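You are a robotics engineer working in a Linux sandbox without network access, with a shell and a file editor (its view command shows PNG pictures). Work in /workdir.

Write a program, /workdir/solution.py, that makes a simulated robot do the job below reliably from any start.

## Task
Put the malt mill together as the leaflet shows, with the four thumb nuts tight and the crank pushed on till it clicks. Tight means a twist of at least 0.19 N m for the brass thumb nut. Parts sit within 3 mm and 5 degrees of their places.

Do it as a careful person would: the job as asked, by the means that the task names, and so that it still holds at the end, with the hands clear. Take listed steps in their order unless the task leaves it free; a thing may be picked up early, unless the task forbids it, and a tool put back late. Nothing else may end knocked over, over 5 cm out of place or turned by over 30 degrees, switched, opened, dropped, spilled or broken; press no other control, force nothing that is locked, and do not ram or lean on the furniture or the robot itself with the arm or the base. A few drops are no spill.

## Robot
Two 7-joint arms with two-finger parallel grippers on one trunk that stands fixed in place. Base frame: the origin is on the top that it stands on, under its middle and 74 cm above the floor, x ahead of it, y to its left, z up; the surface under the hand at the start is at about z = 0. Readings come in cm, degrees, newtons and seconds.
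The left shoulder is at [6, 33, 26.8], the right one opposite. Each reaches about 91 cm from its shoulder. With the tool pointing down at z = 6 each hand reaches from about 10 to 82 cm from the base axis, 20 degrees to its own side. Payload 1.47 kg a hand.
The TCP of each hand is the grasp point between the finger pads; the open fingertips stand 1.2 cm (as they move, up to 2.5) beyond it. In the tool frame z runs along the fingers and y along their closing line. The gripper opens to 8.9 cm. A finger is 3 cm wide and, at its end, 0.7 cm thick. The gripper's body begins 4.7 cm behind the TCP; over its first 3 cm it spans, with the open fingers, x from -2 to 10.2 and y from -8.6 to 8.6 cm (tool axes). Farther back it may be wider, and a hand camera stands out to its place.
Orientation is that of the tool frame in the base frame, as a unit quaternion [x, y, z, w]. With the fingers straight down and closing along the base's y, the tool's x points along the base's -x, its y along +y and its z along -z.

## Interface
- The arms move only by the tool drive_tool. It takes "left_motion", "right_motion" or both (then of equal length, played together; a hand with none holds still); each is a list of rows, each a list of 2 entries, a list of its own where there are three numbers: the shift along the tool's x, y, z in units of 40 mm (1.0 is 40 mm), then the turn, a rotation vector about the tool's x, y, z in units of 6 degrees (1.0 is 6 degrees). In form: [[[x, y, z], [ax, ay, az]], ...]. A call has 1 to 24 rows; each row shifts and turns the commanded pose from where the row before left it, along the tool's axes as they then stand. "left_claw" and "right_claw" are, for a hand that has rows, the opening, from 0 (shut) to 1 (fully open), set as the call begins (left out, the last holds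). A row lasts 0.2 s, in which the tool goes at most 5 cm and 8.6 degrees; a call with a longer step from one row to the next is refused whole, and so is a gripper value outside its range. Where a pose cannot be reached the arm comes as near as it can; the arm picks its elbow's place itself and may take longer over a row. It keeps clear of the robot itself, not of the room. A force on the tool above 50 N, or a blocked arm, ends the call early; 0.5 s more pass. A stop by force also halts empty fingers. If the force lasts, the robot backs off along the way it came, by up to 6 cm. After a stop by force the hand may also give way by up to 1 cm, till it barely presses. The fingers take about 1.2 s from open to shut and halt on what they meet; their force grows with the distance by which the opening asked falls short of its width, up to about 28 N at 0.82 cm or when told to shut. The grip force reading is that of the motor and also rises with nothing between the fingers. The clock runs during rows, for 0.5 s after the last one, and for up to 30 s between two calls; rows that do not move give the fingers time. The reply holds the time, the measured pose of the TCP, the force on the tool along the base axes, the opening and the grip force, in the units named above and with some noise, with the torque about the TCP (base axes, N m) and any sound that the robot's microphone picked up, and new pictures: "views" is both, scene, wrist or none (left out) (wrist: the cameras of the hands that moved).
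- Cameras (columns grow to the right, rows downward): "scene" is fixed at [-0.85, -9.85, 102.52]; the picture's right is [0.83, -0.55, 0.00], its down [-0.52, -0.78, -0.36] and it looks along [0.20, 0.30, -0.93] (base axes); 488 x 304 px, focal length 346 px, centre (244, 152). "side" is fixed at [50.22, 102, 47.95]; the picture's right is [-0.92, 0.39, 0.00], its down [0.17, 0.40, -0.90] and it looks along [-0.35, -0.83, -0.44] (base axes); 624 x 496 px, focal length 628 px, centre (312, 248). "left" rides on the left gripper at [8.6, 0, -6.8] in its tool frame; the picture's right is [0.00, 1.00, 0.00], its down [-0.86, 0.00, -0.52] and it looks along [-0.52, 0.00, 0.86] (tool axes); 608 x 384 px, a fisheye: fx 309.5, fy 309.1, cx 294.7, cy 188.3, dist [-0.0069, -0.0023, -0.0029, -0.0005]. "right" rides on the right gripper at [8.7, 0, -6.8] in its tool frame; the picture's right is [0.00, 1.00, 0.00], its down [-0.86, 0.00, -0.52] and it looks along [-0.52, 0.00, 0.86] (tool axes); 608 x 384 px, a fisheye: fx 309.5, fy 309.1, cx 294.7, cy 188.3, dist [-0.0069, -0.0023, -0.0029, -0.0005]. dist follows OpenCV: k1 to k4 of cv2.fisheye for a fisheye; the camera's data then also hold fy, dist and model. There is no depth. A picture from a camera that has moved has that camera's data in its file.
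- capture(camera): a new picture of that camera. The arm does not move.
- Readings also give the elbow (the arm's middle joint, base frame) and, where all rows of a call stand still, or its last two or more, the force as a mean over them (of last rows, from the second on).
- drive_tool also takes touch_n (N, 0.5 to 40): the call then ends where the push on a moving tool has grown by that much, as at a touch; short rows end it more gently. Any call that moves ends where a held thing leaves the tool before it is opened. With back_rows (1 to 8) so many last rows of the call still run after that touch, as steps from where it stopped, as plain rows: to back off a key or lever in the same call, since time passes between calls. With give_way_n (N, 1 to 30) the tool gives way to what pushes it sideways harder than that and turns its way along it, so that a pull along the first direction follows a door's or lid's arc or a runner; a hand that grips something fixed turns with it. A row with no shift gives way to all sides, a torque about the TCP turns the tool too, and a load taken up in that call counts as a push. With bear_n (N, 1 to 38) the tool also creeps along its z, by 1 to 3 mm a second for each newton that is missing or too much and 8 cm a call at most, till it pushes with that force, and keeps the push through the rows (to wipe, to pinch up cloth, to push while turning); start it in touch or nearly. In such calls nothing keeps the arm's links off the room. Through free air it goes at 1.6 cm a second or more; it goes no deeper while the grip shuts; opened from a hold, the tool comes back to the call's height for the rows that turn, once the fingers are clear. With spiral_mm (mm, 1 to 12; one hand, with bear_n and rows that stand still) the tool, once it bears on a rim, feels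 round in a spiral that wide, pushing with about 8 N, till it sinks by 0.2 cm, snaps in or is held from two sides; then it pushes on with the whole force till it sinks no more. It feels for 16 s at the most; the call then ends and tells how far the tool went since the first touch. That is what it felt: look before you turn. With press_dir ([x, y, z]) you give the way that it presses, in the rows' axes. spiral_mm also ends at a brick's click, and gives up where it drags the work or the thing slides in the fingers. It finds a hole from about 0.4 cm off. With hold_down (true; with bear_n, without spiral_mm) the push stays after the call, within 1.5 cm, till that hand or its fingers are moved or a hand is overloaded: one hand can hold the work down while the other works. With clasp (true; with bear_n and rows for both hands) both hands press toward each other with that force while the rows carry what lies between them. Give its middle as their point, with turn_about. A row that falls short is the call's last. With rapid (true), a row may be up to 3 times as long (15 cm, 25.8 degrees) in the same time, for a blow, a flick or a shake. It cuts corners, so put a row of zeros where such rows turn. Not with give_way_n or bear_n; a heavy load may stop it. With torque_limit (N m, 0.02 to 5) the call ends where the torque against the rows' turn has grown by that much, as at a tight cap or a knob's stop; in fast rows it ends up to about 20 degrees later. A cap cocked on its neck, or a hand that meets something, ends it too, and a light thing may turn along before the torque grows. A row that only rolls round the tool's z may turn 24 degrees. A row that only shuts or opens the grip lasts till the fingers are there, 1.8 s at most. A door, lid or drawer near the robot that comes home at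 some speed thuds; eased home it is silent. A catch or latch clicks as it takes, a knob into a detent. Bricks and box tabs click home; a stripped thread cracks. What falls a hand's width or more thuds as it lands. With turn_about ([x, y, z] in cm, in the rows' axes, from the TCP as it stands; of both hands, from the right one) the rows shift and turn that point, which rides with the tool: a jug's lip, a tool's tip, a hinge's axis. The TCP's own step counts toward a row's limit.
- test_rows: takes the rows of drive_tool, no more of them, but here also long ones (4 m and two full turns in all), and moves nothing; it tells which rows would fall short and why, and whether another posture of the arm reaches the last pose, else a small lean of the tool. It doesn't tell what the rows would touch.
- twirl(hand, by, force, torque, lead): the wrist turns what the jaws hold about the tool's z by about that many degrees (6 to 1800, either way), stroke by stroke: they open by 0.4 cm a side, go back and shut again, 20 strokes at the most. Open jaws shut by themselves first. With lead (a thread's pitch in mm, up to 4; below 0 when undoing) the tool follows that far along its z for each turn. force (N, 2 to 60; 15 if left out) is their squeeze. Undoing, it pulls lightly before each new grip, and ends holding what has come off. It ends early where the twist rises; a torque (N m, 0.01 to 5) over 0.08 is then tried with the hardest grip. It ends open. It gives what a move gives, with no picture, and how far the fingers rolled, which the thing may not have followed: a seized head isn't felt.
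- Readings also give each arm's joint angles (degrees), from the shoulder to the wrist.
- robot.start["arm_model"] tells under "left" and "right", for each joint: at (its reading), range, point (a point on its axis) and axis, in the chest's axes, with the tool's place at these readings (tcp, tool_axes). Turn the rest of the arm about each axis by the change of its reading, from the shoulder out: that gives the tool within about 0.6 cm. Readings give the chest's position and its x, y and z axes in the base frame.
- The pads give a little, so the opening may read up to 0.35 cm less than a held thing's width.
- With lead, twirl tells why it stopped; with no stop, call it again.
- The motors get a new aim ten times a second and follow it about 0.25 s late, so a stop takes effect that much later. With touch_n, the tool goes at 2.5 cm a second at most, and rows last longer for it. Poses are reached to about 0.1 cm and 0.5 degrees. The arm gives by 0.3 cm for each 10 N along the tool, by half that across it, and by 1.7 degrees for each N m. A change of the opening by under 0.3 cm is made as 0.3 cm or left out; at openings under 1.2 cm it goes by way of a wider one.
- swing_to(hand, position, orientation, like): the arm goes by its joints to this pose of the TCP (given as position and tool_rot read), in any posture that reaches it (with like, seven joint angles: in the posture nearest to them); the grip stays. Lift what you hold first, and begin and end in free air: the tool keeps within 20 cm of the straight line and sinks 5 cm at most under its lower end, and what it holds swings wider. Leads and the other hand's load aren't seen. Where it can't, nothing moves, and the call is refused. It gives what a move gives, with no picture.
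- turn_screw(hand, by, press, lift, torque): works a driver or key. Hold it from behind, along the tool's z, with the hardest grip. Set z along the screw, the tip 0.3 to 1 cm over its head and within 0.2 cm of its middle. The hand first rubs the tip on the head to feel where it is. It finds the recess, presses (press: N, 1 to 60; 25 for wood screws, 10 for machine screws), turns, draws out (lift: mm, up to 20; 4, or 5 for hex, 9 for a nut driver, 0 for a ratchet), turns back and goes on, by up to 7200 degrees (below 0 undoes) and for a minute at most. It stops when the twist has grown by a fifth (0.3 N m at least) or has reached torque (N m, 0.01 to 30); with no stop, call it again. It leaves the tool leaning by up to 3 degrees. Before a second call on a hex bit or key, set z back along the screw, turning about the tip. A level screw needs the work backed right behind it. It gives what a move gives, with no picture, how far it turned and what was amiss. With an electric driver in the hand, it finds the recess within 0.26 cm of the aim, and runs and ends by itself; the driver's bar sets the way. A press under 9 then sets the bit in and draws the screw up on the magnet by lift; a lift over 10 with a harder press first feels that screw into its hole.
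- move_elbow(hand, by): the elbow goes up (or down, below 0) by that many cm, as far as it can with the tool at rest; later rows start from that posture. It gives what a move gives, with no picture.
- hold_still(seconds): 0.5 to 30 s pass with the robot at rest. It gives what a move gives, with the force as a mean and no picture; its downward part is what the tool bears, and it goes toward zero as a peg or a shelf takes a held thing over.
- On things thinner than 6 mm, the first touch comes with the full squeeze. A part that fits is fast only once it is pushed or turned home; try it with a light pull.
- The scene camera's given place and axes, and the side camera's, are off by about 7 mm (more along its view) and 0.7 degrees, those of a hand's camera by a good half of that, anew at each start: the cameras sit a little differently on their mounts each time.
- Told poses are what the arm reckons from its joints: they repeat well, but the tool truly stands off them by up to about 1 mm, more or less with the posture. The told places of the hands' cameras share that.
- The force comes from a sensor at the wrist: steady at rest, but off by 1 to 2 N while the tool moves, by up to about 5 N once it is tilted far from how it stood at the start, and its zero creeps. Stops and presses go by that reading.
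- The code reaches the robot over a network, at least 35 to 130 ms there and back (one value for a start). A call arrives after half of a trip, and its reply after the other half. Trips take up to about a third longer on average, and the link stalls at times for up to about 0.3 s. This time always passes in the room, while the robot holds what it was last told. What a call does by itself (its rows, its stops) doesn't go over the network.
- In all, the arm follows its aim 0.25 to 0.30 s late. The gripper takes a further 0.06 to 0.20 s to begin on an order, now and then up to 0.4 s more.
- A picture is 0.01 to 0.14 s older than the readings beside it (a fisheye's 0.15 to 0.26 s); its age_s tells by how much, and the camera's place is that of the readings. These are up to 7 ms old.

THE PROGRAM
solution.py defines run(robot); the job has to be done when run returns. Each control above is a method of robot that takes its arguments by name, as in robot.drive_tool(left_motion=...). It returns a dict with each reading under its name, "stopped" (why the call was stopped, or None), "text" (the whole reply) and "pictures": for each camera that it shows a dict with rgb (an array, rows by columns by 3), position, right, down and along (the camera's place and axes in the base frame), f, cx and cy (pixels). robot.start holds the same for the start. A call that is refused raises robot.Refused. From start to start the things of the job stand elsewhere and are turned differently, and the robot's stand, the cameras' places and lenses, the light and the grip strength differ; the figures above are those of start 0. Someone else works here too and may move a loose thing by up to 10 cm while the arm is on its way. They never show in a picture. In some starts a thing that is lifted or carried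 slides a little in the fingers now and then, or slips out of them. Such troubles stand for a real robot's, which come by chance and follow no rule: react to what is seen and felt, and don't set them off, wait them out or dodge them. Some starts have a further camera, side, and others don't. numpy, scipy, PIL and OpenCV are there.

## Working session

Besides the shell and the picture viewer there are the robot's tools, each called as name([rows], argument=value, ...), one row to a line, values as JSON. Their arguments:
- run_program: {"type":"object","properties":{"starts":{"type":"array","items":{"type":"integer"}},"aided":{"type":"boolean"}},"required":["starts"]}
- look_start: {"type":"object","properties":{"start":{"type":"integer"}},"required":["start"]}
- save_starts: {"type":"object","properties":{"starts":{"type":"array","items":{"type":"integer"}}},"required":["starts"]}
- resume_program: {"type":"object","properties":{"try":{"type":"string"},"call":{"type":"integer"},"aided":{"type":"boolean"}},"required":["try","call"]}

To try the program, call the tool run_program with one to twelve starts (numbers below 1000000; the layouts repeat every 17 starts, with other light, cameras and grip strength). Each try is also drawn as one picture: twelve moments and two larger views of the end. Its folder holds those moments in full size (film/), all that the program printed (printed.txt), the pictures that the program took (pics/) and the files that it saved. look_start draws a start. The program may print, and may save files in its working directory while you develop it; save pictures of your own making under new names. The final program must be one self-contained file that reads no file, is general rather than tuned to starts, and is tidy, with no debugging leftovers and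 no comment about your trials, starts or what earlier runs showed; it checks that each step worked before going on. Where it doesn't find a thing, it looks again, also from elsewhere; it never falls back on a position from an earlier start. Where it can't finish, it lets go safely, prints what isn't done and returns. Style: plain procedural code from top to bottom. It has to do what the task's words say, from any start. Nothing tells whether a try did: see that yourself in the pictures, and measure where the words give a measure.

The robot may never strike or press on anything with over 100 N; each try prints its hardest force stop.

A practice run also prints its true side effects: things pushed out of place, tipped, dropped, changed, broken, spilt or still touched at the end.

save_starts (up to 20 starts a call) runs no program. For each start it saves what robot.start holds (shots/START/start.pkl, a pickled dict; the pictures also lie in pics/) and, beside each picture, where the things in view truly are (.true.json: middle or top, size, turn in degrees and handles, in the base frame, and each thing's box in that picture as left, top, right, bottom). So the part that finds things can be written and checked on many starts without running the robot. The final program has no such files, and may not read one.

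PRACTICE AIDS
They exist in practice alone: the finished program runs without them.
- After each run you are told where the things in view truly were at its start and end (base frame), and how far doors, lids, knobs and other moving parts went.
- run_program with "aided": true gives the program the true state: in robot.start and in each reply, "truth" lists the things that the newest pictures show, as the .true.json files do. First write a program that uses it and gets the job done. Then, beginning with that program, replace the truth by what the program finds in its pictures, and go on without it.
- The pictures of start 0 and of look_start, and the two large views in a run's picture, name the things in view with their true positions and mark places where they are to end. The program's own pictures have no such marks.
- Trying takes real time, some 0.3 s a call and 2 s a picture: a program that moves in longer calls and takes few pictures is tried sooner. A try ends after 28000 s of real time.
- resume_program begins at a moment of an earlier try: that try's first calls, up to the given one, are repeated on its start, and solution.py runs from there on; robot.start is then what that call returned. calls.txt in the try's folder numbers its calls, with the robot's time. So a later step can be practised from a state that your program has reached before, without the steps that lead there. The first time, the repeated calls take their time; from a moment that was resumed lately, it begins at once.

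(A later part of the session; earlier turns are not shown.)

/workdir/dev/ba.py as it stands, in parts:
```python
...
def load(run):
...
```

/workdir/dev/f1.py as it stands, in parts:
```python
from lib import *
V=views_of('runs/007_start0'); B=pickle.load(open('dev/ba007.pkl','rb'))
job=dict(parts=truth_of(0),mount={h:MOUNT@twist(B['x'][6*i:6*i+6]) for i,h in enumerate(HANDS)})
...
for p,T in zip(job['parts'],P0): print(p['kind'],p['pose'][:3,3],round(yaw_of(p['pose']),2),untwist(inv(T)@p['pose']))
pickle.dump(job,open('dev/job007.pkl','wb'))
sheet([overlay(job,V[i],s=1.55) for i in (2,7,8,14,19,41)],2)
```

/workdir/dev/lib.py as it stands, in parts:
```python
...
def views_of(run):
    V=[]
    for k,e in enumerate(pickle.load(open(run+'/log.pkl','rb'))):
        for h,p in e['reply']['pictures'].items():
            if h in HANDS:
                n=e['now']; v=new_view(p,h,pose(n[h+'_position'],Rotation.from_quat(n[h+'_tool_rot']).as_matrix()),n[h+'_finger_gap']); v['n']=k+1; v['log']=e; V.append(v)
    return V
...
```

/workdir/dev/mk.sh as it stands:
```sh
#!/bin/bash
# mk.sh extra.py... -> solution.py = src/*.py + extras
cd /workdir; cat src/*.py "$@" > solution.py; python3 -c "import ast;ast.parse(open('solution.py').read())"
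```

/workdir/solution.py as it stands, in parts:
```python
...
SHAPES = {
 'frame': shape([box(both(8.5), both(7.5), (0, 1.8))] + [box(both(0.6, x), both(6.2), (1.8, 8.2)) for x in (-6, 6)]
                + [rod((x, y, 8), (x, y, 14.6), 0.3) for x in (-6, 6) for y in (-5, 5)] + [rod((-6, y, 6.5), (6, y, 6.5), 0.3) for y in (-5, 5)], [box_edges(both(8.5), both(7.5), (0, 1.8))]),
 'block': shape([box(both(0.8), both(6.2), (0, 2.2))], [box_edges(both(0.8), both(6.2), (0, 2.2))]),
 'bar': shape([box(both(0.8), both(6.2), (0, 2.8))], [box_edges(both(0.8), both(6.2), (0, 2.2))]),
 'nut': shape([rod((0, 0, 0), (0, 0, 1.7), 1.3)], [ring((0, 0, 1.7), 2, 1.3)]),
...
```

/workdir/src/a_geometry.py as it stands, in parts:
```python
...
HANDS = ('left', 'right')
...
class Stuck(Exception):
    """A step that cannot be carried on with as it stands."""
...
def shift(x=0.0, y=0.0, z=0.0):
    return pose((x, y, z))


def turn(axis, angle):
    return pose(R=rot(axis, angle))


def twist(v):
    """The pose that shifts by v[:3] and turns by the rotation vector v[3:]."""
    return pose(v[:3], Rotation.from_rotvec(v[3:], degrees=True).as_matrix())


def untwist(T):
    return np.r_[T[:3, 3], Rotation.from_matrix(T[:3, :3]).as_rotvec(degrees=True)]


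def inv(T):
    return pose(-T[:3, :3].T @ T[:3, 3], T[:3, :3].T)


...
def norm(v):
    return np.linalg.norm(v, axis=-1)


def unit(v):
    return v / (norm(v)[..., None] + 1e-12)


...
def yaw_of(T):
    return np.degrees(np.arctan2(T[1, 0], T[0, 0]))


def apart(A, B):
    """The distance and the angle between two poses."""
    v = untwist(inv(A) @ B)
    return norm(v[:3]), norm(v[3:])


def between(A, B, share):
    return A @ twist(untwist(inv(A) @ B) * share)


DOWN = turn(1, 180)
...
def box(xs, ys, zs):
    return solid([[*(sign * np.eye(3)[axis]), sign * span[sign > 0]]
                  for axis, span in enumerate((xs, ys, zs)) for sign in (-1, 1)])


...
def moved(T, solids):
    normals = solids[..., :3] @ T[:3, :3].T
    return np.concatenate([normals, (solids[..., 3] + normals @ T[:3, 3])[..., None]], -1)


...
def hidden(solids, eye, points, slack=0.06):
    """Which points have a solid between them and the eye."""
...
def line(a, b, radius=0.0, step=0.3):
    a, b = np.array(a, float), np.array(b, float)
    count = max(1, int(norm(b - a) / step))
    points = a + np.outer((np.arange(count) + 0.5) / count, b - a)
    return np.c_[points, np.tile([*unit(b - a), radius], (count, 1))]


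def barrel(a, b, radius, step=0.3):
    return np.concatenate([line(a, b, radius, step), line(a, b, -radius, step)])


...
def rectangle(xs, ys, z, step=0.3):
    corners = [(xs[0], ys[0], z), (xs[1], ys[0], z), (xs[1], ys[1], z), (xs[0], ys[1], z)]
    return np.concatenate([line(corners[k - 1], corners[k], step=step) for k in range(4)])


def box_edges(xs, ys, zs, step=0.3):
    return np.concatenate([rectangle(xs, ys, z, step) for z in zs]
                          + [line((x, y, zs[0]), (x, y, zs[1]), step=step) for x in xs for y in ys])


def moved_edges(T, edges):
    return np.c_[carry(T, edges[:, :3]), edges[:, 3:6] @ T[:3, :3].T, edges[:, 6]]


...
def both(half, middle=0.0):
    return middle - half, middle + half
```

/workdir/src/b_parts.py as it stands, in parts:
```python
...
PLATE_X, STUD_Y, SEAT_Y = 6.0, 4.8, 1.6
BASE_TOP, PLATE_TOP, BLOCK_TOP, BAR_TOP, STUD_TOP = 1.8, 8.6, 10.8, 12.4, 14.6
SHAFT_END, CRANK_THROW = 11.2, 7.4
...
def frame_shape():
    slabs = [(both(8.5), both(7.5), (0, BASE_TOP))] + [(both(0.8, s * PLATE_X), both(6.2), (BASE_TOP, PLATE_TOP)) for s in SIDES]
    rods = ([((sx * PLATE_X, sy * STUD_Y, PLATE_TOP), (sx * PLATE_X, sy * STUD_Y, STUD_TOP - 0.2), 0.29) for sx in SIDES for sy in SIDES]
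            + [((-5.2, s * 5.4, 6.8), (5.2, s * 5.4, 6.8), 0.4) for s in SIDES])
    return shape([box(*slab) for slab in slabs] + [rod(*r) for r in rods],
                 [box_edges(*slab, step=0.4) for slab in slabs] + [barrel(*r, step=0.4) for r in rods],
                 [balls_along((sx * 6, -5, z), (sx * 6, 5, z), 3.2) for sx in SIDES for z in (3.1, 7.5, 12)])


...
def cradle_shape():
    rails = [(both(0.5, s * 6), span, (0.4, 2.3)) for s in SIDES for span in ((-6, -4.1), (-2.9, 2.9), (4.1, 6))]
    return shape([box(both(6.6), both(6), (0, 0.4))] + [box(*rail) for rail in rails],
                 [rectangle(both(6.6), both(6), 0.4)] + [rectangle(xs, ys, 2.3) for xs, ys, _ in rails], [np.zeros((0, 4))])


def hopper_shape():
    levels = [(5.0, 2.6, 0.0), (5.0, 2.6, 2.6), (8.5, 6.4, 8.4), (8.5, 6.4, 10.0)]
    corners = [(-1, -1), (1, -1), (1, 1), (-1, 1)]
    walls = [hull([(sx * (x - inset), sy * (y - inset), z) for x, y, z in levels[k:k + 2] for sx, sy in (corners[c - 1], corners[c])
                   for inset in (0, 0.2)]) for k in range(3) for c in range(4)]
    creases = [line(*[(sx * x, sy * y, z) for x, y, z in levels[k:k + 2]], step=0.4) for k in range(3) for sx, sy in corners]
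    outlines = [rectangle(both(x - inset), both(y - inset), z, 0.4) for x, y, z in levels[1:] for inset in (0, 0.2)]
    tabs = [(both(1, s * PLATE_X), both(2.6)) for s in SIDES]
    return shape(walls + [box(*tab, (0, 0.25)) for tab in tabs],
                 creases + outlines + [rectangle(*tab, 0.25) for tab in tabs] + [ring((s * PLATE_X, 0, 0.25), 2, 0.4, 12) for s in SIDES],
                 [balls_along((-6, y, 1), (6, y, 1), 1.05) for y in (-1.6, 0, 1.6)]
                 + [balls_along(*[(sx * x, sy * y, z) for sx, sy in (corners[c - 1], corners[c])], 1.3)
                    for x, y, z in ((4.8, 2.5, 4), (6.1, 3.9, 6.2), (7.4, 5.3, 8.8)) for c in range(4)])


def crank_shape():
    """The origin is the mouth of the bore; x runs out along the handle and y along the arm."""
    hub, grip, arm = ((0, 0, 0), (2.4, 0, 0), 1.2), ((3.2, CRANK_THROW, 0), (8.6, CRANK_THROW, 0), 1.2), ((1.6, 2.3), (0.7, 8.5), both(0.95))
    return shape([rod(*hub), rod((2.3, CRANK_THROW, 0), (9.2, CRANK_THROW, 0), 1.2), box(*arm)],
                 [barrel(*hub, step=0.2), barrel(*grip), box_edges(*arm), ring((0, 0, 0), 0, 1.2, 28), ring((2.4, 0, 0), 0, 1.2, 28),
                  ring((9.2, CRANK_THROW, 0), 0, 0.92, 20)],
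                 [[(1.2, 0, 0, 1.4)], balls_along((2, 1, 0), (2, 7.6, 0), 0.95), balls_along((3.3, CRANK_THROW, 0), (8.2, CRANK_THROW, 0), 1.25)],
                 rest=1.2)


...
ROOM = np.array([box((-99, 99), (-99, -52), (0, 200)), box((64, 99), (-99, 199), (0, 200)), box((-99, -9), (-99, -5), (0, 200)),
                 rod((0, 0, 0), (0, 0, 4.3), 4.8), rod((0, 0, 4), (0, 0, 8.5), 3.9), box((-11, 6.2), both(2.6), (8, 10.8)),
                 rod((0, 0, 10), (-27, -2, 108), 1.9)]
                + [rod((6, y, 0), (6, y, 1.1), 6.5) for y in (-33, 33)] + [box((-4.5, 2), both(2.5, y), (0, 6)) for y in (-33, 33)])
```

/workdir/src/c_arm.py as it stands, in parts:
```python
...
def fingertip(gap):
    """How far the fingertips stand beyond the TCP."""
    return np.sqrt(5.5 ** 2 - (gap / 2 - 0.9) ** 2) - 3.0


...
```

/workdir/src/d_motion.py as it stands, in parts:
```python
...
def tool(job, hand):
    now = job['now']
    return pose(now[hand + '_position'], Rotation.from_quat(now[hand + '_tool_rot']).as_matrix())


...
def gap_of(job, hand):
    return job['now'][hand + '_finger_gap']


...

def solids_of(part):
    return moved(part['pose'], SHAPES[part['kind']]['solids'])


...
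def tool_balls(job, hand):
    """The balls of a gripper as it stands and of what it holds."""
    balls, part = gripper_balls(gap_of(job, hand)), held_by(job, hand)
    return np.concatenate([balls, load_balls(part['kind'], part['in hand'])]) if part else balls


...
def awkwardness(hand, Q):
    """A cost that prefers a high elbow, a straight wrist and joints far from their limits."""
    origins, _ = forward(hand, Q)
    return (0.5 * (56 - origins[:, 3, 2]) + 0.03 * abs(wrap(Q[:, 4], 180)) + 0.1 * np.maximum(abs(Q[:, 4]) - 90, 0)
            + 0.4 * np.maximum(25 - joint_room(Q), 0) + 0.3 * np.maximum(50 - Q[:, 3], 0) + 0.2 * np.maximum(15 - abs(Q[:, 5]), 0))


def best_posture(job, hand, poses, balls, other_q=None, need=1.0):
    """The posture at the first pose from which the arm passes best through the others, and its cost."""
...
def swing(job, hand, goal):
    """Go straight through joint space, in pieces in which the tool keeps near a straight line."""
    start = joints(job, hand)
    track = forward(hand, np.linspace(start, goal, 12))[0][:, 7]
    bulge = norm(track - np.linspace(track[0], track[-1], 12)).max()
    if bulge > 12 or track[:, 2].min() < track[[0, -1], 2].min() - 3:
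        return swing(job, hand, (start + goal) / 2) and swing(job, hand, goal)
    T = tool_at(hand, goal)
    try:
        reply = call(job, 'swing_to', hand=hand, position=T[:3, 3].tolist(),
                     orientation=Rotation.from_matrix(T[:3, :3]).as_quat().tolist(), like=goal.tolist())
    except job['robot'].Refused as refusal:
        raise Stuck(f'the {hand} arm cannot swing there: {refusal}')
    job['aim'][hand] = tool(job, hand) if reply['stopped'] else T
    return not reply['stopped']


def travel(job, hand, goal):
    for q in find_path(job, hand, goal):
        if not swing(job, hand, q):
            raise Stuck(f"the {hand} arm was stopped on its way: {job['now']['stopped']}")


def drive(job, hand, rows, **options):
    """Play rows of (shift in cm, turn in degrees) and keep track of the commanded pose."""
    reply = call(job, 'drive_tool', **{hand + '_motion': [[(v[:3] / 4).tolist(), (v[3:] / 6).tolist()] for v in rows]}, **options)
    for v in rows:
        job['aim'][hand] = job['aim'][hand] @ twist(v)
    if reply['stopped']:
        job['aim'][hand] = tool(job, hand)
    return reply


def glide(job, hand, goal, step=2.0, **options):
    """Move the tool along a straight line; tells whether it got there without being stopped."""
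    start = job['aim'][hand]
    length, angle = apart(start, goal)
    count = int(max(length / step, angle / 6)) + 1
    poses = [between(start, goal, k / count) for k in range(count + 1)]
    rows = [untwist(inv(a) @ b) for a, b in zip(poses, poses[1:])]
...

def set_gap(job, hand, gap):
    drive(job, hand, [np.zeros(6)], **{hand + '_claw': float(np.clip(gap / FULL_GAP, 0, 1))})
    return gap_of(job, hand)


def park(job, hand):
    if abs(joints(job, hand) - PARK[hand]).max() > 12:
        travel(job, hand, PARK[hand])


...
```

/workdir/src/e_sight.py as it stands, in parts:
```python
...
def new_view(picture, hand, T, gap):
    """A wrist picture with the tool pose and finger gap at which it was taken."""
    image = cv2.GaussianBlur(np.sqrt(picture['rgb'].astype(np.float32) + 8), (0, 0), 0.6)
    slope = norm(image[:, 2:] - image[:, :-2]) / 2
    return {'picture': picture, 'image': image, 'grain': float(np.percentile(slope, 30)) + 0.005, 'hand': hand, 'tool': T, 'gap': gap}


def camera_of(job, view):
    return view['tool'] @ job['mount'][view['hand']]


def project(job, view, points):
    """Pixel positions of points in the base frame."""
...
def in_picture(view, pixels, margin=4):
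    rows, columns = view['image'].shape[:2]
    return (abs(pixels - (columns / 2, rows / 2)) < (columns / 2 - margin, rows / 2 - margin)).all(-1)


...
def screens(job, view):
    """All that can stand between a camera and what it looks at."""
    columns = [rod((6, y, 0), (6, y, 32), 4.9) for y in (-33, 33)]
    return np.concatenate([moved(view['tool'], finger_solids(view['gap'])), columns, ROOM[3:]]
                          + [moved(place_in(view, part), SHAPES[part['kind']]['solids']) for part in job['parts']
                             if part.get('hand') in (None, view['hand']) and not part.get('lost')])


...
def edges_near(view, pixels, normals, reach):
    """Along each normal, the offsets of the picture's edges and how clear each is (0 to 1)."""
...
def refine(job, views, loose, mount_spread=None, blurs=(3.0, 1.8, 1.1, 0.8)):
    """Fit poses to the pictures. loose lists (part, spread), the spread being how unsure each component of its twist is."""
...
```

View /workdir/v/a.png

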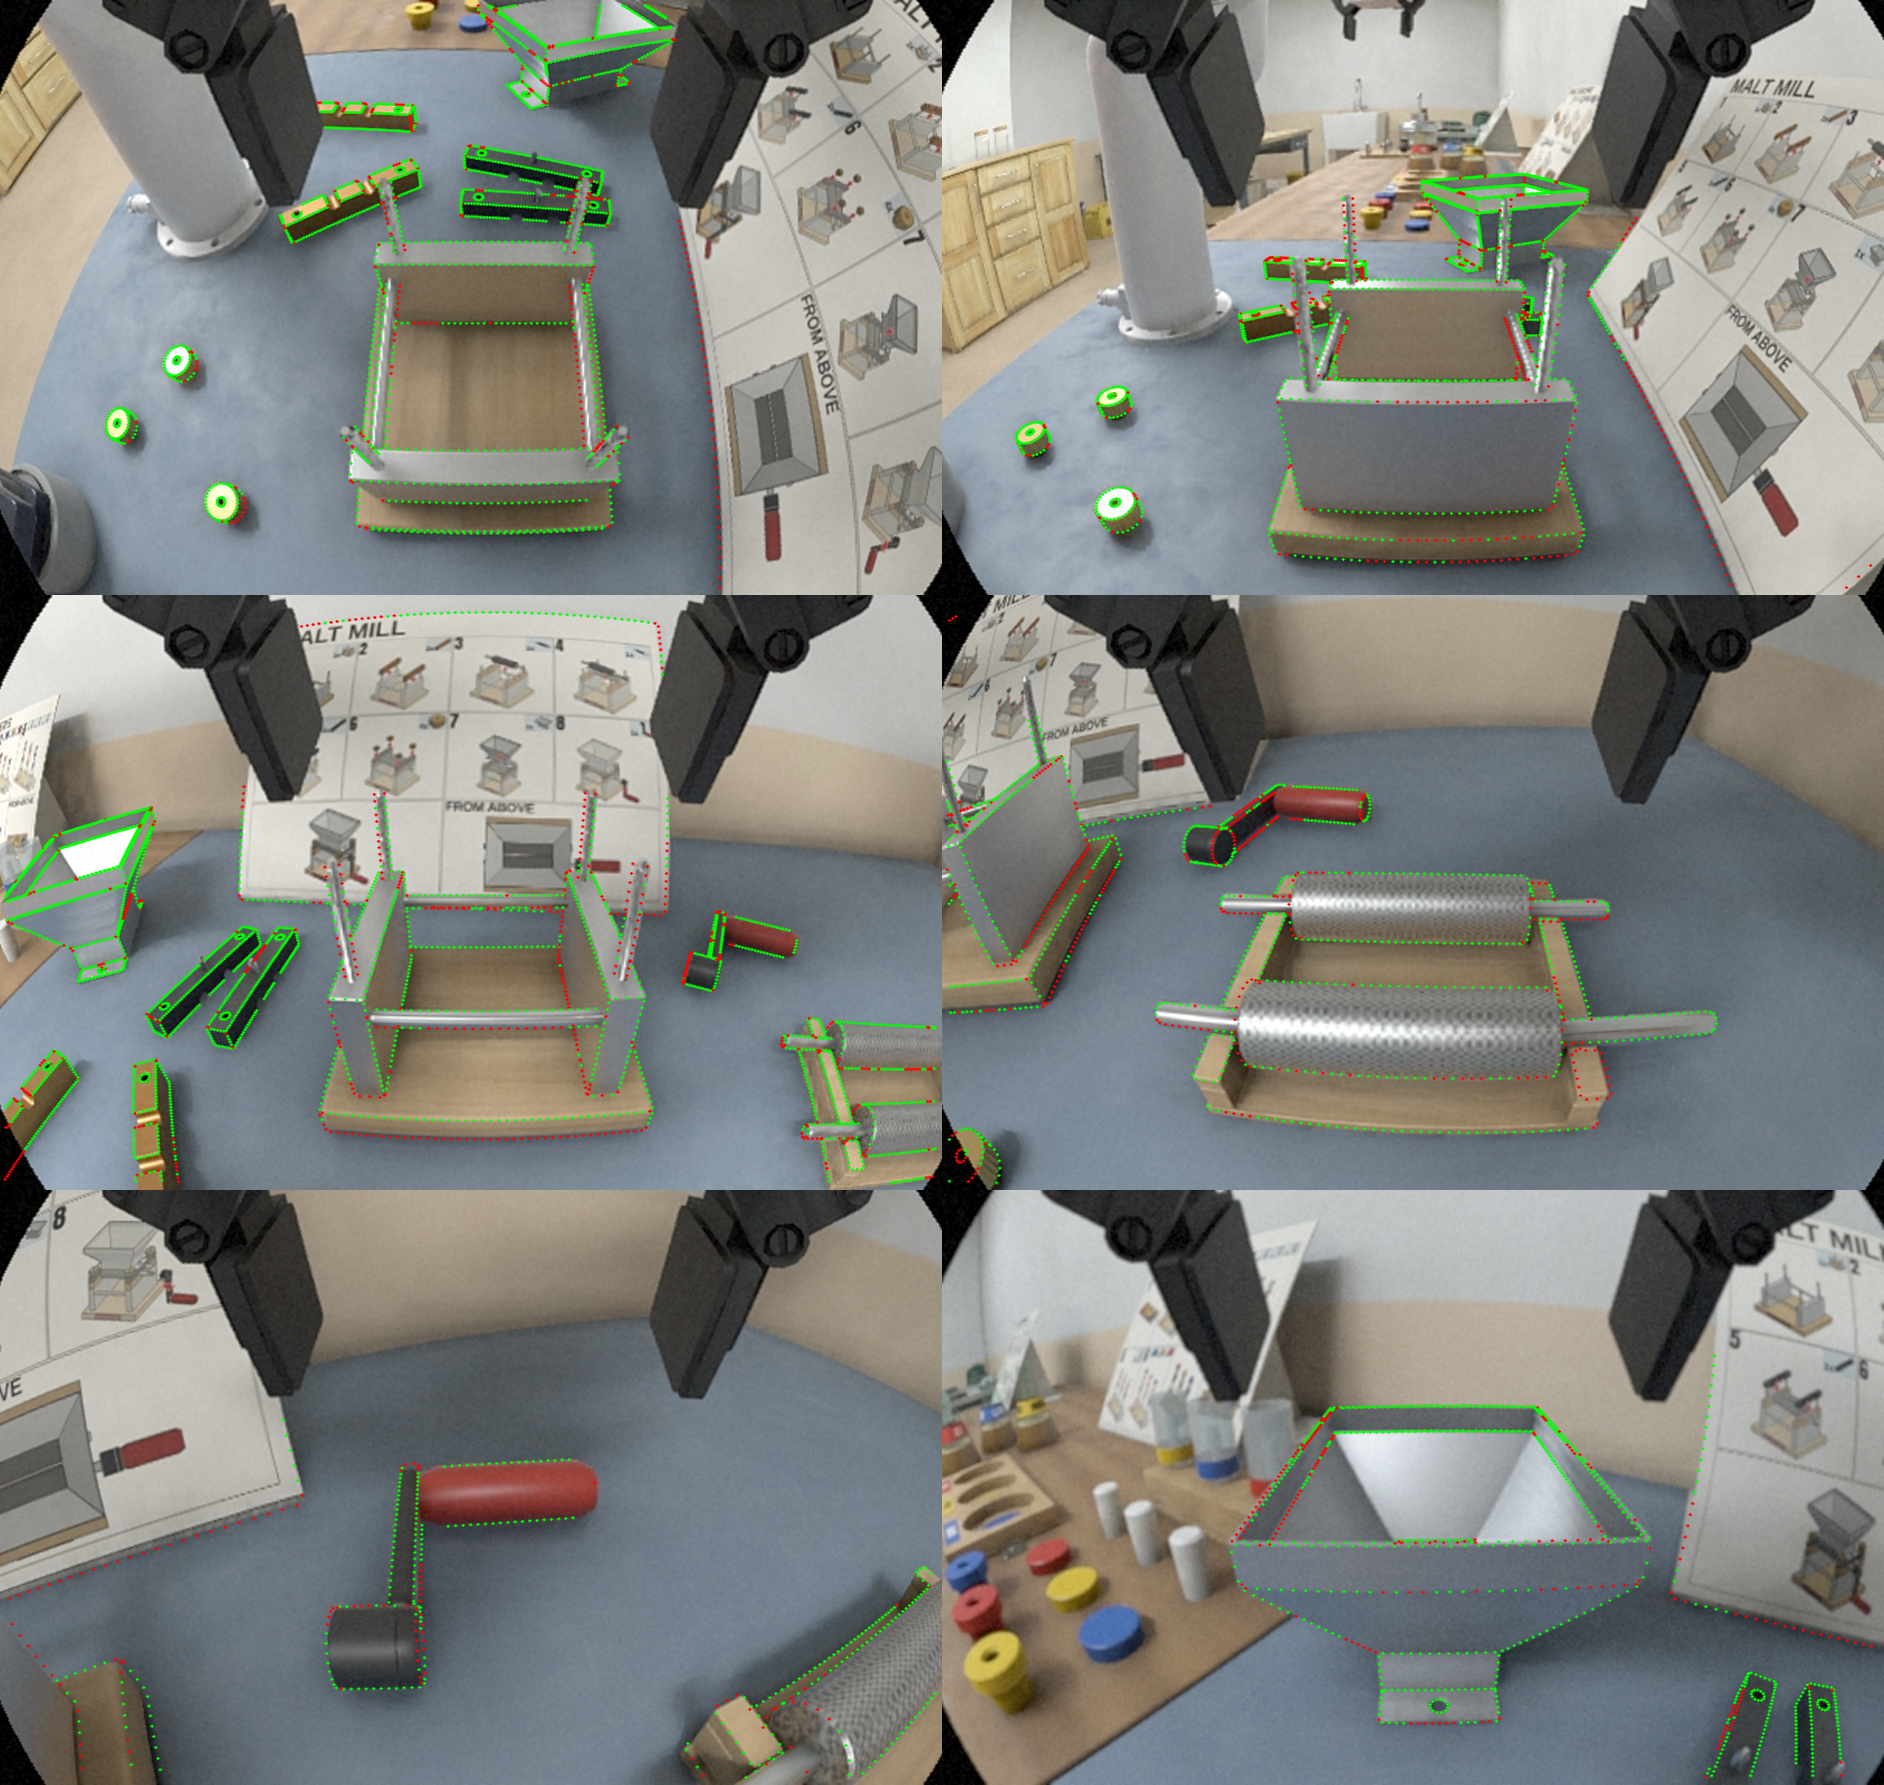

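```bash
cd /workdir; cat > dev/f2.py <<'EOF'
from lib import *
V=views_of('runs/007_start0'); B=pickle.load(open('dev/ba007.pkl','rb'))
job=pickle.load(open('dev/job007.pkl','rb'))
job['mount']={h:MOUNT@twist(B['x'][6*i:6*i+6]) for i,h in enumerate(HANDS)}
for v,C in zip(V,B['C']): v['tool']=C@inv(job['mount'][v['hand']])
for p in job['parts']:
    z=2.2 if p['kind'] in('drive','idler') else SHAPES[p['kind']]['rest']
    p['pose']=shift(*p['pose'][:2,3],z)@turn(2,yaw_of(p['pose']))
refine(job,V,[(p,(1,1,0.001,0.001,0.001,3)) for p in job['parts']],blurs=(3,2,1.2,0.8))
SC=[screens(job,v) for v in V]
done=set()
for part in job['parts']:
    if part['kind'] in done or part['kind'] not in sys.argv[1:]: continue
    done.add(part['kind']); print('==',part['kind'],part['pose'][:3,3],yaw_of(part['pose']))
    E=SHAPES[part['kind']]['edges']; groups=[]
    for i,e in enumerate(E):
        if groups and abs(E[groups[-1][-1]][3:6]-e[3:6]).max()<1e-6 and norm(np.cross(e[:3]-E[groups[-1][0]][:3],e[3:6]))<1e-6: groups[-1].append(i)
        else: groups.append([i])
    for g in groups:
        if len(g)<3: continue
        F=[]
        for v,S in zip(V,SC):
            ed=moved_edges(part['pose'],E[g]); eye=camera_of(job,v)[:3,3]
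            if norm(ed[0,:3]-eye)>36: continue
            ac=np.cross(ed[:,3:6],unit(ed[:,:3]-eye)); pts=ed[:,:3]+ed[:,6:]*unit(ac); px=project(job,v,pts)
            k=in_picture(v,px)&(norm(ac)>0.3); k[k]=~hidden(S,eye,pts[k])
            if k.sum()<2: continue
            t=unit(project(job,v,pts[k]+0.01*ed[k,3:6])-px[k]); n=t[:,::-1]*(1,-1)
            pull=((project(job,v,pts[k][:,None]+0.01*np.eye(3))-px[k][:,None])*n[:,None]).sum(-1)/0.01
            F.append((np.c_[pull@part['pose'][:3,:3],(pull*unit(ac[k])).sum(1)*np.sign(ed[k,6])],*edges_near(v,px[k],n,8)))
        if not F: continue
        J,o,c=[np.concatenate(x) for x in zip(*F)]; st=np.zeros(4)
        for blur in (3,3,2,2,1.5,1.5,1,1,1,.8,.8,.8):
            l=c*np.exp(-0.5*((o-(J@st)[:,None])/blur)**2); tot=l.sum(1)+1e-9; W=J.T*tot/(tot+.3)
            st=np.linalg.solve(W@J+np.eye(4)*50,W@((l*o).sum(1)/tot))
        m=E[g].mean(0); print('xyz'[np.argmax(abs(m[3:6]))],m[:3],abs(E[g[0],6]),'->',(m[:3]+st[:3]).round(2),round(abs(E[g[0],6])+st[3],2),'n',len(J),'q %.2f'%l.max(1).mean())
EOF
python3 dev/f2.py frame block bar drive crank cradle leaflet hopper
```

```text
== frame [33.28  16.59   0.006] 94.2344930459267
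y [-8.5  0.   0. ] 0.0 -> [-8.48 -0.   -0.16] 0.0 n 417 q 0.54
x [ 0.  -7.5  0. ] 0.0 -> [ 0.   -7.55  0.21] 0.0 n 80 q 0.71
y [ 8.5 -0.   0. ] 0.0 -> [ 8.48 -0.   -0.13] 0.0 n 315 q 0.63
x [-0.   7.5  0. ] 0.0 -> [-0.    7.47  0.48] 0.0 n 196 q 0.87
y [-8.5  0.   1.8] 0.0 -> [-8.52  0.    1.99] 0.0 n 544 q 0.54
x [ 0.  -7.5  1.8] 0.0 -> [ 0.   -7.51  1.87] 0.0 n 640 q 0.69
y [ 8.5 -0.   1.8] 0.0 -> [8.55 0.   1.95] 0.0 n 405 q 0.81
x [-0.   7.5  1.8] 0.0 -> [-0.    7.53  1.93] 0.0 n 575 q 0.82
z [-8.5 -7.5  0.9] 0.0 -> [-8.41 -7.48  0.9 ] 0.0 n 32 q 0.55
z [-8.5  7.5  0.9] 0.0 -> [-8.45  7.46  0.9 ] 0.0 n 53 q 0.51
z [ 8.5 -7.5  0.9] 0.0 -> [ 8.47 -7.39  0.9 ] 0.0 n 32 q 0.51
z [8.5 7.5 0.9] 0.0 -> [8.4  7.46 0.9 ] 0.0 n 18 q 0.71
y [-6.8 -0.   1.8] 0.0 -> [-6.83  0.    2.23] 0.0 n 361 q 0.81
x [-6.  -6.2  1.8] 0.0 -> [-6.   -6.28  1.72] 0.0 n 6 q 0.40
y [-5.2  0.   1.8] 0.0 -> [-5.44  0.    1.74] 0.0 n 326 q 0.37
x [-6.   6.2  1.8] 0.0 -> [-6.    6.23  1.75] 0.0 n 36 q 0.43
y [-6.8 -0.   8.6] 0.0 -> [-6.8   0.    8.78] 0.0 n 579 q 0.80
x [-6.  -6.2  8.6] 0.0 -> [-6.   -6.18  8.79] 0.0 n 51 q 0.85
y [-5.2  0.   8.6] 0.0 -> [-5.2   0.    8.73] 0.0 n 563 q 0.77
x [-6.   6.2  8.6] 0.0 -> [-6.    6.22  8.78] 0.0 n 60 q 0.72
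z [-6.8 -6.2  5.2] 0.0 -> [-6.78 -6.18  5.2 ] 0.0 n 155 q 0.54
z [-6.8  6.2  5.2] 0.0 -> [-6.83  6.18  5.2 ] 0.0 n 194 q 0.62
z [-5.2 -6.2  5.2] 0.0 -> [-5.3  -6.21  5.2 ] 0.0 n 126 q 0.55
z [-5.2  6.2  5.2] 0.0 -> [-5.28  6.16  5.2 ] 0.0 n 214 q 0.55
y [ 5.2 -0.   1.8] 0.0 -> [5.25 0.   2.01] 0.0 n 373 q 0.72
x [ 6.  -6.2  1.8] 0.0 -> [ 6.   -6.14  1.82] 0.0 n 6 q 0.63
y [6.8 0.  1.8] 0.0 -> [ 6.71 -0.    1.88] 0.0 n 278 q 0.34
x [6.  6.2 1.8] 0.0 -> [6.   6.26 1.7 ] 0.0 n 24 q 0.35
y [ 5.2 -0.   8.6] 0.0 -> [5.22 0.   8.77] 0.0 n 515 q 0.83
x [ 6.  -6.2  8.6] 0.0 -> [ 6.   -6.2   8.78] 0.0 n 49 q 0.88
y [6.8 0.  8.6] 0.0 -> [6.83 0.   8.73] 0.0 n 535 q 0.86
x [6.  6.2 8.6] 0.0 -> [6.   6.23 8.7 ] 0.0 n 50 q 0.79
z [ 5.2 -6.2  5.2] 0.0 -> [ 5.25 -6.19  5.2 ] 0.0 n 122 q 0.51
z [5.2 6.2 5.2] 0.0 -> [5.19 6.17 5.2 ] 0.0 n 125 q 0.51
z [ 6.8 -6.2  5.2] 0.0 -> [ 6.72 -6.2   5.2 ] 0.0 n 135 q 0.56
z [6.8 6.2 5.2] 0.0 -> [6.75 6.15 5.2 ] 0.0 n 91 q 0.60
z [-6.  -4.8 11.5] 0.29 -> [-5.93 -4.69 11.5 ] 0.17 n 435 q 0.51
z [-6.   4.8 11.5] 0.29 -> [-5.87  4.96 11.5 ] 0.13 n 423 q 0.56
z [ 6.  -4.8 11.5] 0.29 -> [ 6.17 -4.68 11.5 ] 0.15 n 420 q 0.53
z [ 6.   4.8 11.5] 0.29 -> [ 6.    4.81 11.5 ] 0.27 n 388 q 0.54
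x [-0.  -5.4  6.8] 0.4 -> [-0.   -5.41  7.21] 0.3 n 915 q 0.71
x [-0.   5.4  6.8] 0.4 -> [-0.    5.47  7.  ] 0.28 n 894 q 0.55
== block [20.625 33.414 -0.001] -56.053507098880885
y [-0.8   -4.165  2.2  ] 0.0 -> [-0.84 -4.16  2.13] 0.0 n 91 q 0.82
x [ 0.  -6.2  2.2] 0.0 -> [ 0.   -6.2   2.15] 0.0 n 26 q 0.75
y [ 0.8   -4.165  2.2  ] 0.0 -> [ 0.78 -4.17  2.14] 0.0 n 128 q 0.86
x [ 0.   -2.13  2.2 ] 0.0 -> [ 0.   -2.11  2.15] 0.0 n 46 q 0.67
y [-0.8  0.   2.2] 0.0 -> [-0.83  0.    2.12] 0.0 n 64 q 0.81
x [ 0.   -1.07  2.2 ] 0.0 -> [ 0.   -1.02  2.11] 0.0 n 48 q 0.58
y [0.8 0.  2.2] 0.0 -> [ 0.78 -0.    2.16] 0.0 n 64 q 0.88
x [0.   1.07 2.2 ] 0.0 -> [0.   1.03 2.16] 0.0 n 54 q 0.72
y [-0.8    4.165  2.2  ] 0.0 -> [-0.84  4.17  2.12] 0.0 n 142 q 0.89
x [0.   2.13 2.2 ] 0.0 -> [0.   2.16 2.26] 0.0 n 48 q 0.60
y [0.8   4.165 2.2  ] 0.0 -> [0.78 4.16 2.15] 0.0 n 148 q 0.94
x [0.  6.2 2.2] 0.0 -> [-0.    6.2   2.16] 0.0 n 60 q 0.72
y [-0.8  0.   0. ] 0.0 -> [-0.62 -0.   -0.06] 0.0 n 62 q 0.90
y [ 0.8 -0.   0. ] 0.0 -> [ 0.78 -0.   -0.03] 0.0 n 270 q 0.62
x [0.  6.2 0. ] 0.0 -> [-0.    6.18  0.01] 0.0 n 30 q 0.80
z [-0.8 -6.2  1.1] 0.0 -> [-0.75 -6.14  1.1 ] 0.0 n 16 q 0.73
z [-0.8  6.2  1.1] 0.0 -> [-0.74  6.21  1.1 ] 0.0 n 40 q 0.76
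z [ 0.8 -6.2  1.1] 0.0 -> [ 0.73 -6.2   1.1 ] 0.0 n 54 q 0.50
z [0.8 6.2 1.1] 0.0 -> [0.76 6.2  1.1 ] 0.0 n 56 q 0.70
== bar [36.36  33.768 -0.001] 89.9764910909447
y [-0.8   -4.165  0.   ] 0.0 -> [-0.79 -4.16 -0.1 ] 0.0 n 48 q 0.39
y [ 0.8   -4.165  0.   ] 0.0 -> [ 0.77 -4.16  0.03] 0.0 n 96 q 0.71
y [-0.8  0.   0. ] 0.0 -> [-0.81 -0.   -0.06] 0.0 n 31 q 0.34
y [0.8 0.  0. ] 0.0 -> [0.79 0.   0.09] 0.0 n 47 q 0.73
y [-0.8    4.165  0.   ] 0.0 -> [-0.73  4.17 -0.09] 0.0 n 68 q 0.56
y [0.8   4.165 0.   ] 0.0 -> [0.79 4.16 0.1 ] 0.0 n 107 q 0.79
x [0.  6.2 0. ] 0.0 -> [-0.    6.12 -0.03] 0.0 n 18 q 0.92
y [-0.8  0.   1.6] 0.0 -> [-0.79 -0.    1.56] 0.0 n 522 q 0.73
x [ 0.  -6.2  1.6] 0.0 -> [ 0.   -6.21  1.54] 0.0 n 54 q 0.65
y [ 0.8 -0.   1.6] 0.0 -> [ 0.82 -0.    1.54] 0.0 n 516 q 0.61
x [0.  6.2 1.6] 0.0 -> [0.   6.2  1.53] 0.0 n 63 q 0.77
z [-0.8 -6.2  0.8] 0.0 -> [-0.79 -6.22  0.8 ] 0.0 n 18 q 0.61
z [-0.8  6.2  0.8] 0.0 -> [-0.79  6.14  0.8 ] 0.0 n 30 q 0.76
z [ 0.8 -6.2  0.8] 0.0 -> [ 0.75 -6.17  0.8 ] 0.0 n 32 q 0.81
z [0.8 6.2 0.8] 0.0 -> [0.81 6.16 0.8 ] 0.0 n 55 q 0.77
== drive [22.066 -9.378  2.2  ] -101.57075026789728
x [1.212 0.    0.   ] 1.5 -> [1.21 0.02 0.1 ] 1.51 n 820 q 0.63
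== hopper [40.426 54.497 -0.   ] 32.24728680432781
z [-5.  -2.6  1.3] 0.0 -> [-4.98 -2.61  1.3 ] 0.0 n 54 q 0.83
z [ 5.  -2.6  1.3] 0.0 -> [ 4.97 -2.64  1.3 ] 0.0 n 34 q 0.51
z [5.  2.6 1.3] 0.0 -> [4.96 2.61 1.3 ] 0.0 n 14 q 0.22
z [-5.   2.6  1.3] 0.0 -> [-5.03  2.66  1.3 ] 0.0 n 44 q 0.64
z [-6.75 -4.5   5.5 ] 0.0 -> [-6.77 -4.5   5.49] 0.0 n 151 q 0.65
z [ 6.75 -4.5   5.5 ] 0.0 -> [ 6.77 -4.48  5.5 ] 0.0 n 130 q 0.68
z [6.75 4.5  5.5 ] 0.0 -> [6.76 4.49 5.5 ] 0.0 n 101 q 0.74
z [-6.75  4.5   5.5 ] 0.0 -> [-6.74  4.56  5.47] 0.0 n 158 q 0.43
z [-8.5 -6.4  9.2] 0.0 -> [-8.5  -6.42  9.2 ] 0.0 n 33 q 0.53
z [ 8.5 -6.4  9.2] 0.0 -> [ 8.5  -6.43  9.2 ] 0.0 n 15 q 0.40
z [8.5 6.4 9.2] 0.0 -> [8.5  6.38 9.2 ] 0.0 n 12 q 0.30
z [-8.5  6.4  9.2] 0.0 -> [-8.54  6.48  9.2 ] 0.0 n 15 q 0.30
y [-5.   0.   2.6] 0.0 -> [-4.98 -0.    2.52] 0.0 n 77 q 0.79
x [ 0.  -2.6  2.6] 0.0 -> [-0.   -2.62  2.59] 0.0 n 103 q 0.42
y [ 5.  -0.   2.6] 0.0 -> [ 5.   -0.    2.61] 0.0 n 13 q 0.87
y [-4.8 -0.   2.6] 0.0 -> [-4.91 -0.    2.45] 0.0 n 54 q 0.78
x [ 0.  -2.4  2.6] 0.0 -> [-0.   -2.45  2.61] 0.0 n 115 q 0.49
y [4.8 0.  2.6] 0.0 -> [ 4.83 -0.    2.67] 0.0 n 77 q 0.59
x [0.  2.4 2.6] 0.0 -> [-0.    2.43  2.6 ] 0.0 n 129 q 0.76
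y [-8.5 -0.   8.4] 0.0 -> [-8.46 -0.    8.36] 0.0 n 185 q 0.70
x [ 0.  -6.4  8.4] 0.0 -> [-0.   -6.41  8.4 ] 0.0 n 163 q 0.71
y [8.5 0.  8.4] 0.0 -> [8.47 0.   8.39] 0.0 n 65 q 0.91
x [-0.   6.4  8.4] 0.0 -> [0.   6.41 8.4 ] 0.0 n 84 q 0.72
y [-8.3 -0.   8.4] 0.0 -> [-8.43  0.    8.35] 0.0 n 196 q 0.87
x [ 0.  -6.2  8.4] 0.0 -> [-0.   -6.27  8.45] 0.0 n 238 q 0.80
y [8.3 0.  8.4] 0.0 -> [ 8.4  -0.    8.42] 0.0 n 268 q 0.78
x [-0.   6.2  8.4] 0.0 -> [0.   6.34 8.38] 0.0 n 297 q 0.69
y [-8.5 -0.  10. ] 0.0 -> [-8.34 -0.    9.97] 0.0 n 321 q 0.73
x [ 0.  -6.4 10. ] 0.0 -> [ 0.   -6.26  9.91] 0.0 n 371 q 0.68
y [ 8.5  0.  10. ] 0.0 -> [8.34 0.   9.98] 0.0 n 280 q 0.80
x [-0.   6.4 10. ] 0.0 -> [-0.    6.25 10.01] 0.0 n 349 q 0.73
y [-8.3 -0.  10. ] 0.0 -> [-8.33 -0.    9.99] 0.0 n 308 q 0.78
x [ 0.  -6.2 10. ] 0.0 -> [ 0.   -6.26  9.92] 0.0 n 358 q 0.68
y [ 8.3  0.  10. ] 0.0 -> [8.34 0.   9.98] 0.0 n 273 q 0.81
x [-0.   6.2 10. ] 0.0 -> [-0.    6.25 10.  ] 0.0 n 340 q 0.74
y [-7.    0.    0.25] 0.0 -> [-6.89  0.    0.21] 0.0 n 166 q 0.88
x [-6.   -2.6   0.25] 0.0 -> [-6.   -2.6   0.26] 0.0 n 59 q 0.89
y [-5.    0.    0.25] 0.0 -> [-4.97 -0.    0.18] 0.0 n 132 q 0.62
x [-6.    2.6   0.25] 0.0 -> [-6.    2.65  0.24] 0.0 n 52 q 0.85
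x [ 6.   -2.6   0.25] 0.0 -> [ 6.   -2.67  0.3 ] 0.0 n 29 q 0.91
y [7.   0.   0.25] 0.0 -> [6.95 0.   0.33] 0.0 n 28 q 0.79
x [6.   2.6  0.25] 0.0 -> [6.   2.63 0.23] 0.0 n 6 q 0.79
== crank [39.847  1.907  1.2  ] -114.49473374140057
x [1.2 0.  0. ] 1.2 -> [ 1.2  -0.04  0.05] 1.15 n 183 q 0.76
x [5.9 7.4 0. ] 1.2 -> [5.9  7.35 0.08] 1.17 n 324 q 0.82
y [ 1.6   4.6  -0.95] 0.0 -> [ 1.63  4.6  -0.95] 0.0 n 25 q 0.88
y [ 2.3   4.6  -0.95] 0.0 -> [ 2.3   4.6  -0.64] 0.0 n 137 q 0.54
y [1.6  4.6  0.95] 0.0 -> [1.56 4.6  0.83] 0.0 n 173 q 0.64
y [2.3  4.6  0.95] 0.0 -> [2.28 4.6  0.97] 0.0 n 247 q 0.57
z [1.6 8.5 0. ] 0.0 -> [1.66 8.49 0.  ] 0.0 n 4 q 0.87
z [2.3 8.5 0. ] 0.0 -> [2.17 8.31 0.  ] 0.0 n 13 q 0.27
== leaflet [49.697 22.04   0.   ] -0.09848310319834085
z [  6.6  -21.    13.25] 0.0 -> [  6.31 -21.14  13.39] 0.0 n 56 q 0.59
y [ 0. -0.  0.] 0.0 -> [-0.05  0.    0.08] 0.0 n 306 q 0.90
z [ 6.6  21.   13.25] 0.0 -> [ 6.61 21.01 13.24] 0.0 n 170 q 0.44
y [13.2  0.  26.5] 0.0 -> [13.25  0.   26.33] 0.0 n 6 q 0.53
== cradle [ 25.375 -10.104  -0.001] -101.24124537820859
y [-6.6 -0.   0.4] 0.0 -> [-6.45 -0.    0.16] 0.0 n 118 q 0.60
x [-0.  -6.   0.4] 0.0 -> [-0.   -5.97  0.59] 0.0 n 208 q 0.74
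y [6.6 0.  0.4] 0.0 -> [ 6.36 -0.    0.37] 0.0 n 47 q 0.61
x [0.  6.  0.4] 0.0 -> [-0.    6.08  0.25] 0.0 n 287 q 0.73
y [-6.5  -5.05  2.3 ] 0.0 -> [-6.45 -5.05  2.2 ] 0.0 n 62 q 0.68
x [-6.  -6.   2.3] 0.0 -> [-6.   -5.96  2.31] 0.0 n 30 q 0.67
y [-5.5  -5.05  2.3 ] 0.0 -> [-5.46 -5.05  2.3 ] 0.0 n 57 q 0.61
x [-6.  -4.1  2.3] 0.0 -> [-6.   -4.    2.26] 0.0 n 28 q 0.41
y [-6.5  0.   2.3] 0.0 -> [-6.43  0.    2.3 ] 0.0 n 190 q 0.80
x [-6.  -2.9  2.3] 0.0 -> [-6.   -2.87  2.35] 0.0 n 25 q 0.79
y [-5.5  0.   2.3] 0.0 -> [-5.46  0.    2.32] 0.0 n 164 q 0.75
x [-6.   2.9  2.3] 0.0 -> [-6.    2.9   2.38] 0.0 n 29 q 0.82
y [-6.5   5.05  2.3 ] 0.0 -> [-6.42  5.05  2.36] 0.0 n 66 q 0.74
x [-6.   4.1  2.3] 0.0 -> [-6.    4.09  2.27] 0.0 n 29 q 0.63
y [-5.5   5.05  2.3 ] 0.0 -> [-5.45  5.05  2.39] 0.0 n 54 q 0.80
x [-6.   6.   2.3] 0.0 -> [-6.    6.    2.33] 0.0 n 29 q 0.82
y [ 5.5  -5.05  2.3 ] 0.0 -> [ 5.41 -5.05  2.35] 0.0 n 30 q 0.87
x [ 6.  -6.   2.3] 0.0 -> [ 6.   -5.95  2.39] 0.0 n 15 q 0.68
y [ 6.5  -5.05  2.3 ] 0.0 -> [ 6.36 -5.05  2.37] 0.0 n 30 q 0.91
x [ 6.  -4.1  2.3] 0.0 -> [ 6.   -4.02  2.34] 0.0 n 15 q 0.53
y [5.5 0.  2.3] 0.0 -> [5.4  0.   2.31] 0.0 n 113 q 0.84
x [ 6.  -2.9  2.3] 0.0 -> [ 6.   -3.04  2.38] 0.0 n 15 q 0.76
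y [6.5 0.  2.3] 0.0 -> [6.37 0.   2.33] 0.0 n 123 q 0.89
x [6.  2.9 2.3] 0.0 -> [6.   3.12 2.44] 0.0 n 15 q 0.88
y [5.5  5.05 2.3 ] 0.0 -> [5.38 5.05 2.33] 0.0 n 47 q 0.74
x [6.  4.1 2.3] 0.0 -> [6.   3.94 2.36] 0.0 n 22 q 0.67
y [6.5  5.05 2.3 ] 0.0 -> [6.36 5.05 2.35] 0.0 n 50 q 0.75
x [6.  6.  2.3] 0.0 -> [6.   6.   2.38] 0.0 n 27 q 0.70
```

```bash
cd /workdir; python3 - <<'EOF'
s=open('src/b_parts.py').read()
s=s.replace("1.8, 8.6, 10.8, 12.4, 14.6","2.0, 8.8, 11.0, 12.6, 14.6")
s=s.replace("((-5.2, s * 5.4, 6.8), (5.2, s * 5.4, 6.8), 0.4)","((-5.2, s * 5.4, 7.1), (5.2, s * 5.4, 7.1), 0.4)")
s=s.replace("""                 [box_edges(*slab, step=0.4) for slab in slabs] + [barrel(*r, step=0.4) for r in rods],
""","""                 [rectangle(xs, ys, zs[1]) for xs, ys, zs in slabs]
                 + [line((x, y, zs[0]), (x, y, zs[1])) for xs, ys, zs in slabs[1:] for x in xs for y in ys],
""")
s=s.replace("STUD_TOP - 0.2), 0.29)","STUD_TOP), 0.3)")
s=s.replace("both(0.5, s * 6), span","both(0.5, s * 5.9), span").replace("box(both(6.6), both(6), (0, 0.4))","box(both(6.4), both(6), (0, 0.4))").replace("rectangle(both(6.6), both(6), 0.4)","rectangle(both(6.4), both(6), 0.4)")
s=s.replace("(0.7, 8.5), both(0.95))","(0.7, 8.45), both(0.9))")
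s=s.replace("""    outlines = [rectangle(both(x - inset), both(y - inset), z, 0.4) for x, y, z in levels[1:] for inset in (0, 0.2)]
""","""    outlines = [rectangle(both(x), both(y), z, 0.4) for x, y, z in levels[1:] + [(4.85, 2.45, 2.6), (8.35, 6.25, 8.4), (8.33, 6.24, 10.0)]]
""")
open('src/b_parts.py','w').write(s)
s=open('src/d_motion.py').read()
s=s.replace("""    job['aim'][hand] = tool(job, hand) if reply['stopped'] else T
""","")
a=s.index("def drive("); b=s.index("def set_gap")
s=s[:a]+'''def drive(job, hand, rows, **options):
    """Play rows of (shift in cm, turn in degrees) along the tool's axes."""
    return call(job, 'drive_tool', **{hand + '_motion': [[(v[:3] / 4).tolist(), (v[3:] / 6).tolist()] for v in rows]}, **options)


def glide(job, hand, goal, step=2.0, **options):
    """Move the tool along a straight line; tells whether it got there without being stopped."""
    start = tool(job, hand)
    length, angle = apart(start, goal)
    count = int(max(length / step, angle / 6)) + 1
    poses = [between(start, goal, k / count) for k in range(count + 1)]
    rows = [untwist(inv(a) @ b) for a, b in zip(poses, poses[1:])]
    return not any(drive(job, hand, rows[k:k + 24], **options)['stopped'] for k in range(0, count, 24))


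'''+s[b:]
s=s.replace("def solids_of(part):\n    return moved(part['pose'], SHAPES[part['kind']]['solids'])","""def pose_of(part):
    return part['on']['pose'] @ part['seat'] if part.get('on') else part['pose']


def solids_of(part):
    return moved(pose_of(part), SHAPES[part['kind']]['solids'])""")
s=s.replace("0.1 * np.maximum(abs(Q[:, 4]) - 90, 0)","0.3 * np.maximum(abs(Q[:, 4]) - 90, 0)")
open('src/d_motion.py','w').write(s)
s=open('src/e_sight.py').read()
s=s.replace('''def camera_of(job''','''def look(job, hand):
    reply = drive(job, hand, [np.zeros(6)], views='wrist')
    return new_view(reply['pictures'][hand], hand, tool(job, hand), gap_of(job, hand))


def camera_of(job''')
open('src/e_sight.py','w').write(s)
EOF
cat > dev/dbg.py <<'EOF'
import pickle, time, sys, traceback, copy
np.set_printoptions(precision=2, suppress=True, linewidth=160)
LOG=[]
JOB={}
_call=call
def call(job, control, **a):
    t0=time.time()
    r=_call(job, control, **a)
    JOB['job']=job
    LOG.append(dict(control=control,args=a,reply=r,now=job['now'],real=time.time()-t0,job=copy.deepcopy({k:v for k,v in job.items() if k in ('parts','mount','room')})))
    if r.get('stopped'): print('   #%d STOP'%len(LOG),r['stopped'][:250])
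    for l in r['text'].split('\n'):
        if l.strip() and not l.startswith(('left_','right_','t:','chest','taken','left joints','right joints','stopped')) and control!='capture': print('   #%d text:'%len(LOG),l[:400])
    return r
def dump():
    pickle.dump(LOG,open('log.pkl','wb'))
def say(job,h,tag=''):
    n=job['now']; print('#%d t%.0f %s'%(len(LOG),n['t'],tag),np.array(n[h+'_position']),'F',n[h+'_contact_force'],'T',n[h+'_ft_torque'],'gap',n[h+'_finger_gap'],n[h+'_grip_force'])
def known_job(robot):
    job=pickle.load(open('/workdir/dev/job007.pkl','rb'))
    for p in job['parts']:
        z=2.2 if p['kind'] in('drive','idler') else SHAPES[p['kind']]['rest']
        p['pose']=shift(*p['pose'][:2,3],z)@turn(2,yaw_of(p['pose']))
    job.update(robot=robot,now=robot.start,room=np.concatenate([ROOM,[box((10,99),(64,199),(0,10.5))]]))
    return job
def kinds(job,k): return [p for p in job['parts'] if p['kind']==k]
def hold(job,h,tag='',s=0.6):
    call(job,'hold_still',seconds=s); say(job,h,tag)
def grip_at(point,depth,yaw,gap=2,lean=0):
    return shift(*point)@turn(2,yaw)@DOWN@turn(0,lean)@shift(z=depth-fingertip(gap))
def goto(job,h,poses):
    q,c=best_posture(job,h,poses,tool_balls(job,h))
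    if q is None: raise Stuck('no posture')
    travel(job,h,q); glide(job,h,poses[0])
EOF
cat > dev/x2.py <<'EOF'
def run(robot):
    job=known_job(robot); h='right'
    try:
        park(job,'left')
        F=kinds(job,'frame')[0]
        G=F['pose']@grip_at((-6,0,PLATE_TOP),3.6,90)
        set_gap(job,h,4); goto(job,h,[shift(z=10)@G,G]); hold(job,h,'hover'); look(job,h)
        glide(job,h,G,touch_n=8); hold(job,h,'down'); set_gap(job,h,0); hold(job,h,'shut')
        glide(job,h,shift(y=-1)@G,step=0.2); hold(job,h,'slide y')
        glide(job,h,G,step=0.2); hold(job,h,'slide back')
        glide(job,h,shift(z=1.0)@G,step=0.3); hold(job,h,'lift 1')
        glide(job,h,shift(z=5)@G,step=0.5); hold(job,h,'lift 5'); look(job,h)
        N=shift(-6.5,1)@F['pose']@turn(2,-45)@inv(F['pose'])@G
        glide(job,h,shift(z=5)@N,step=1); hold(job,h,'moved'); look(job,h)
        glide(job,h,N,step=0.3); hold(job,h,'down')
        set_gap(job,h,4); glide(job,h,shift(z=14)@N); look(job,h)
        print([round(e['real'],1) for e in LOG])
    finally: dump()
EOF
dev/mk.sh dev/dbg.py dev/x2.py
```

```text
(no output)
```

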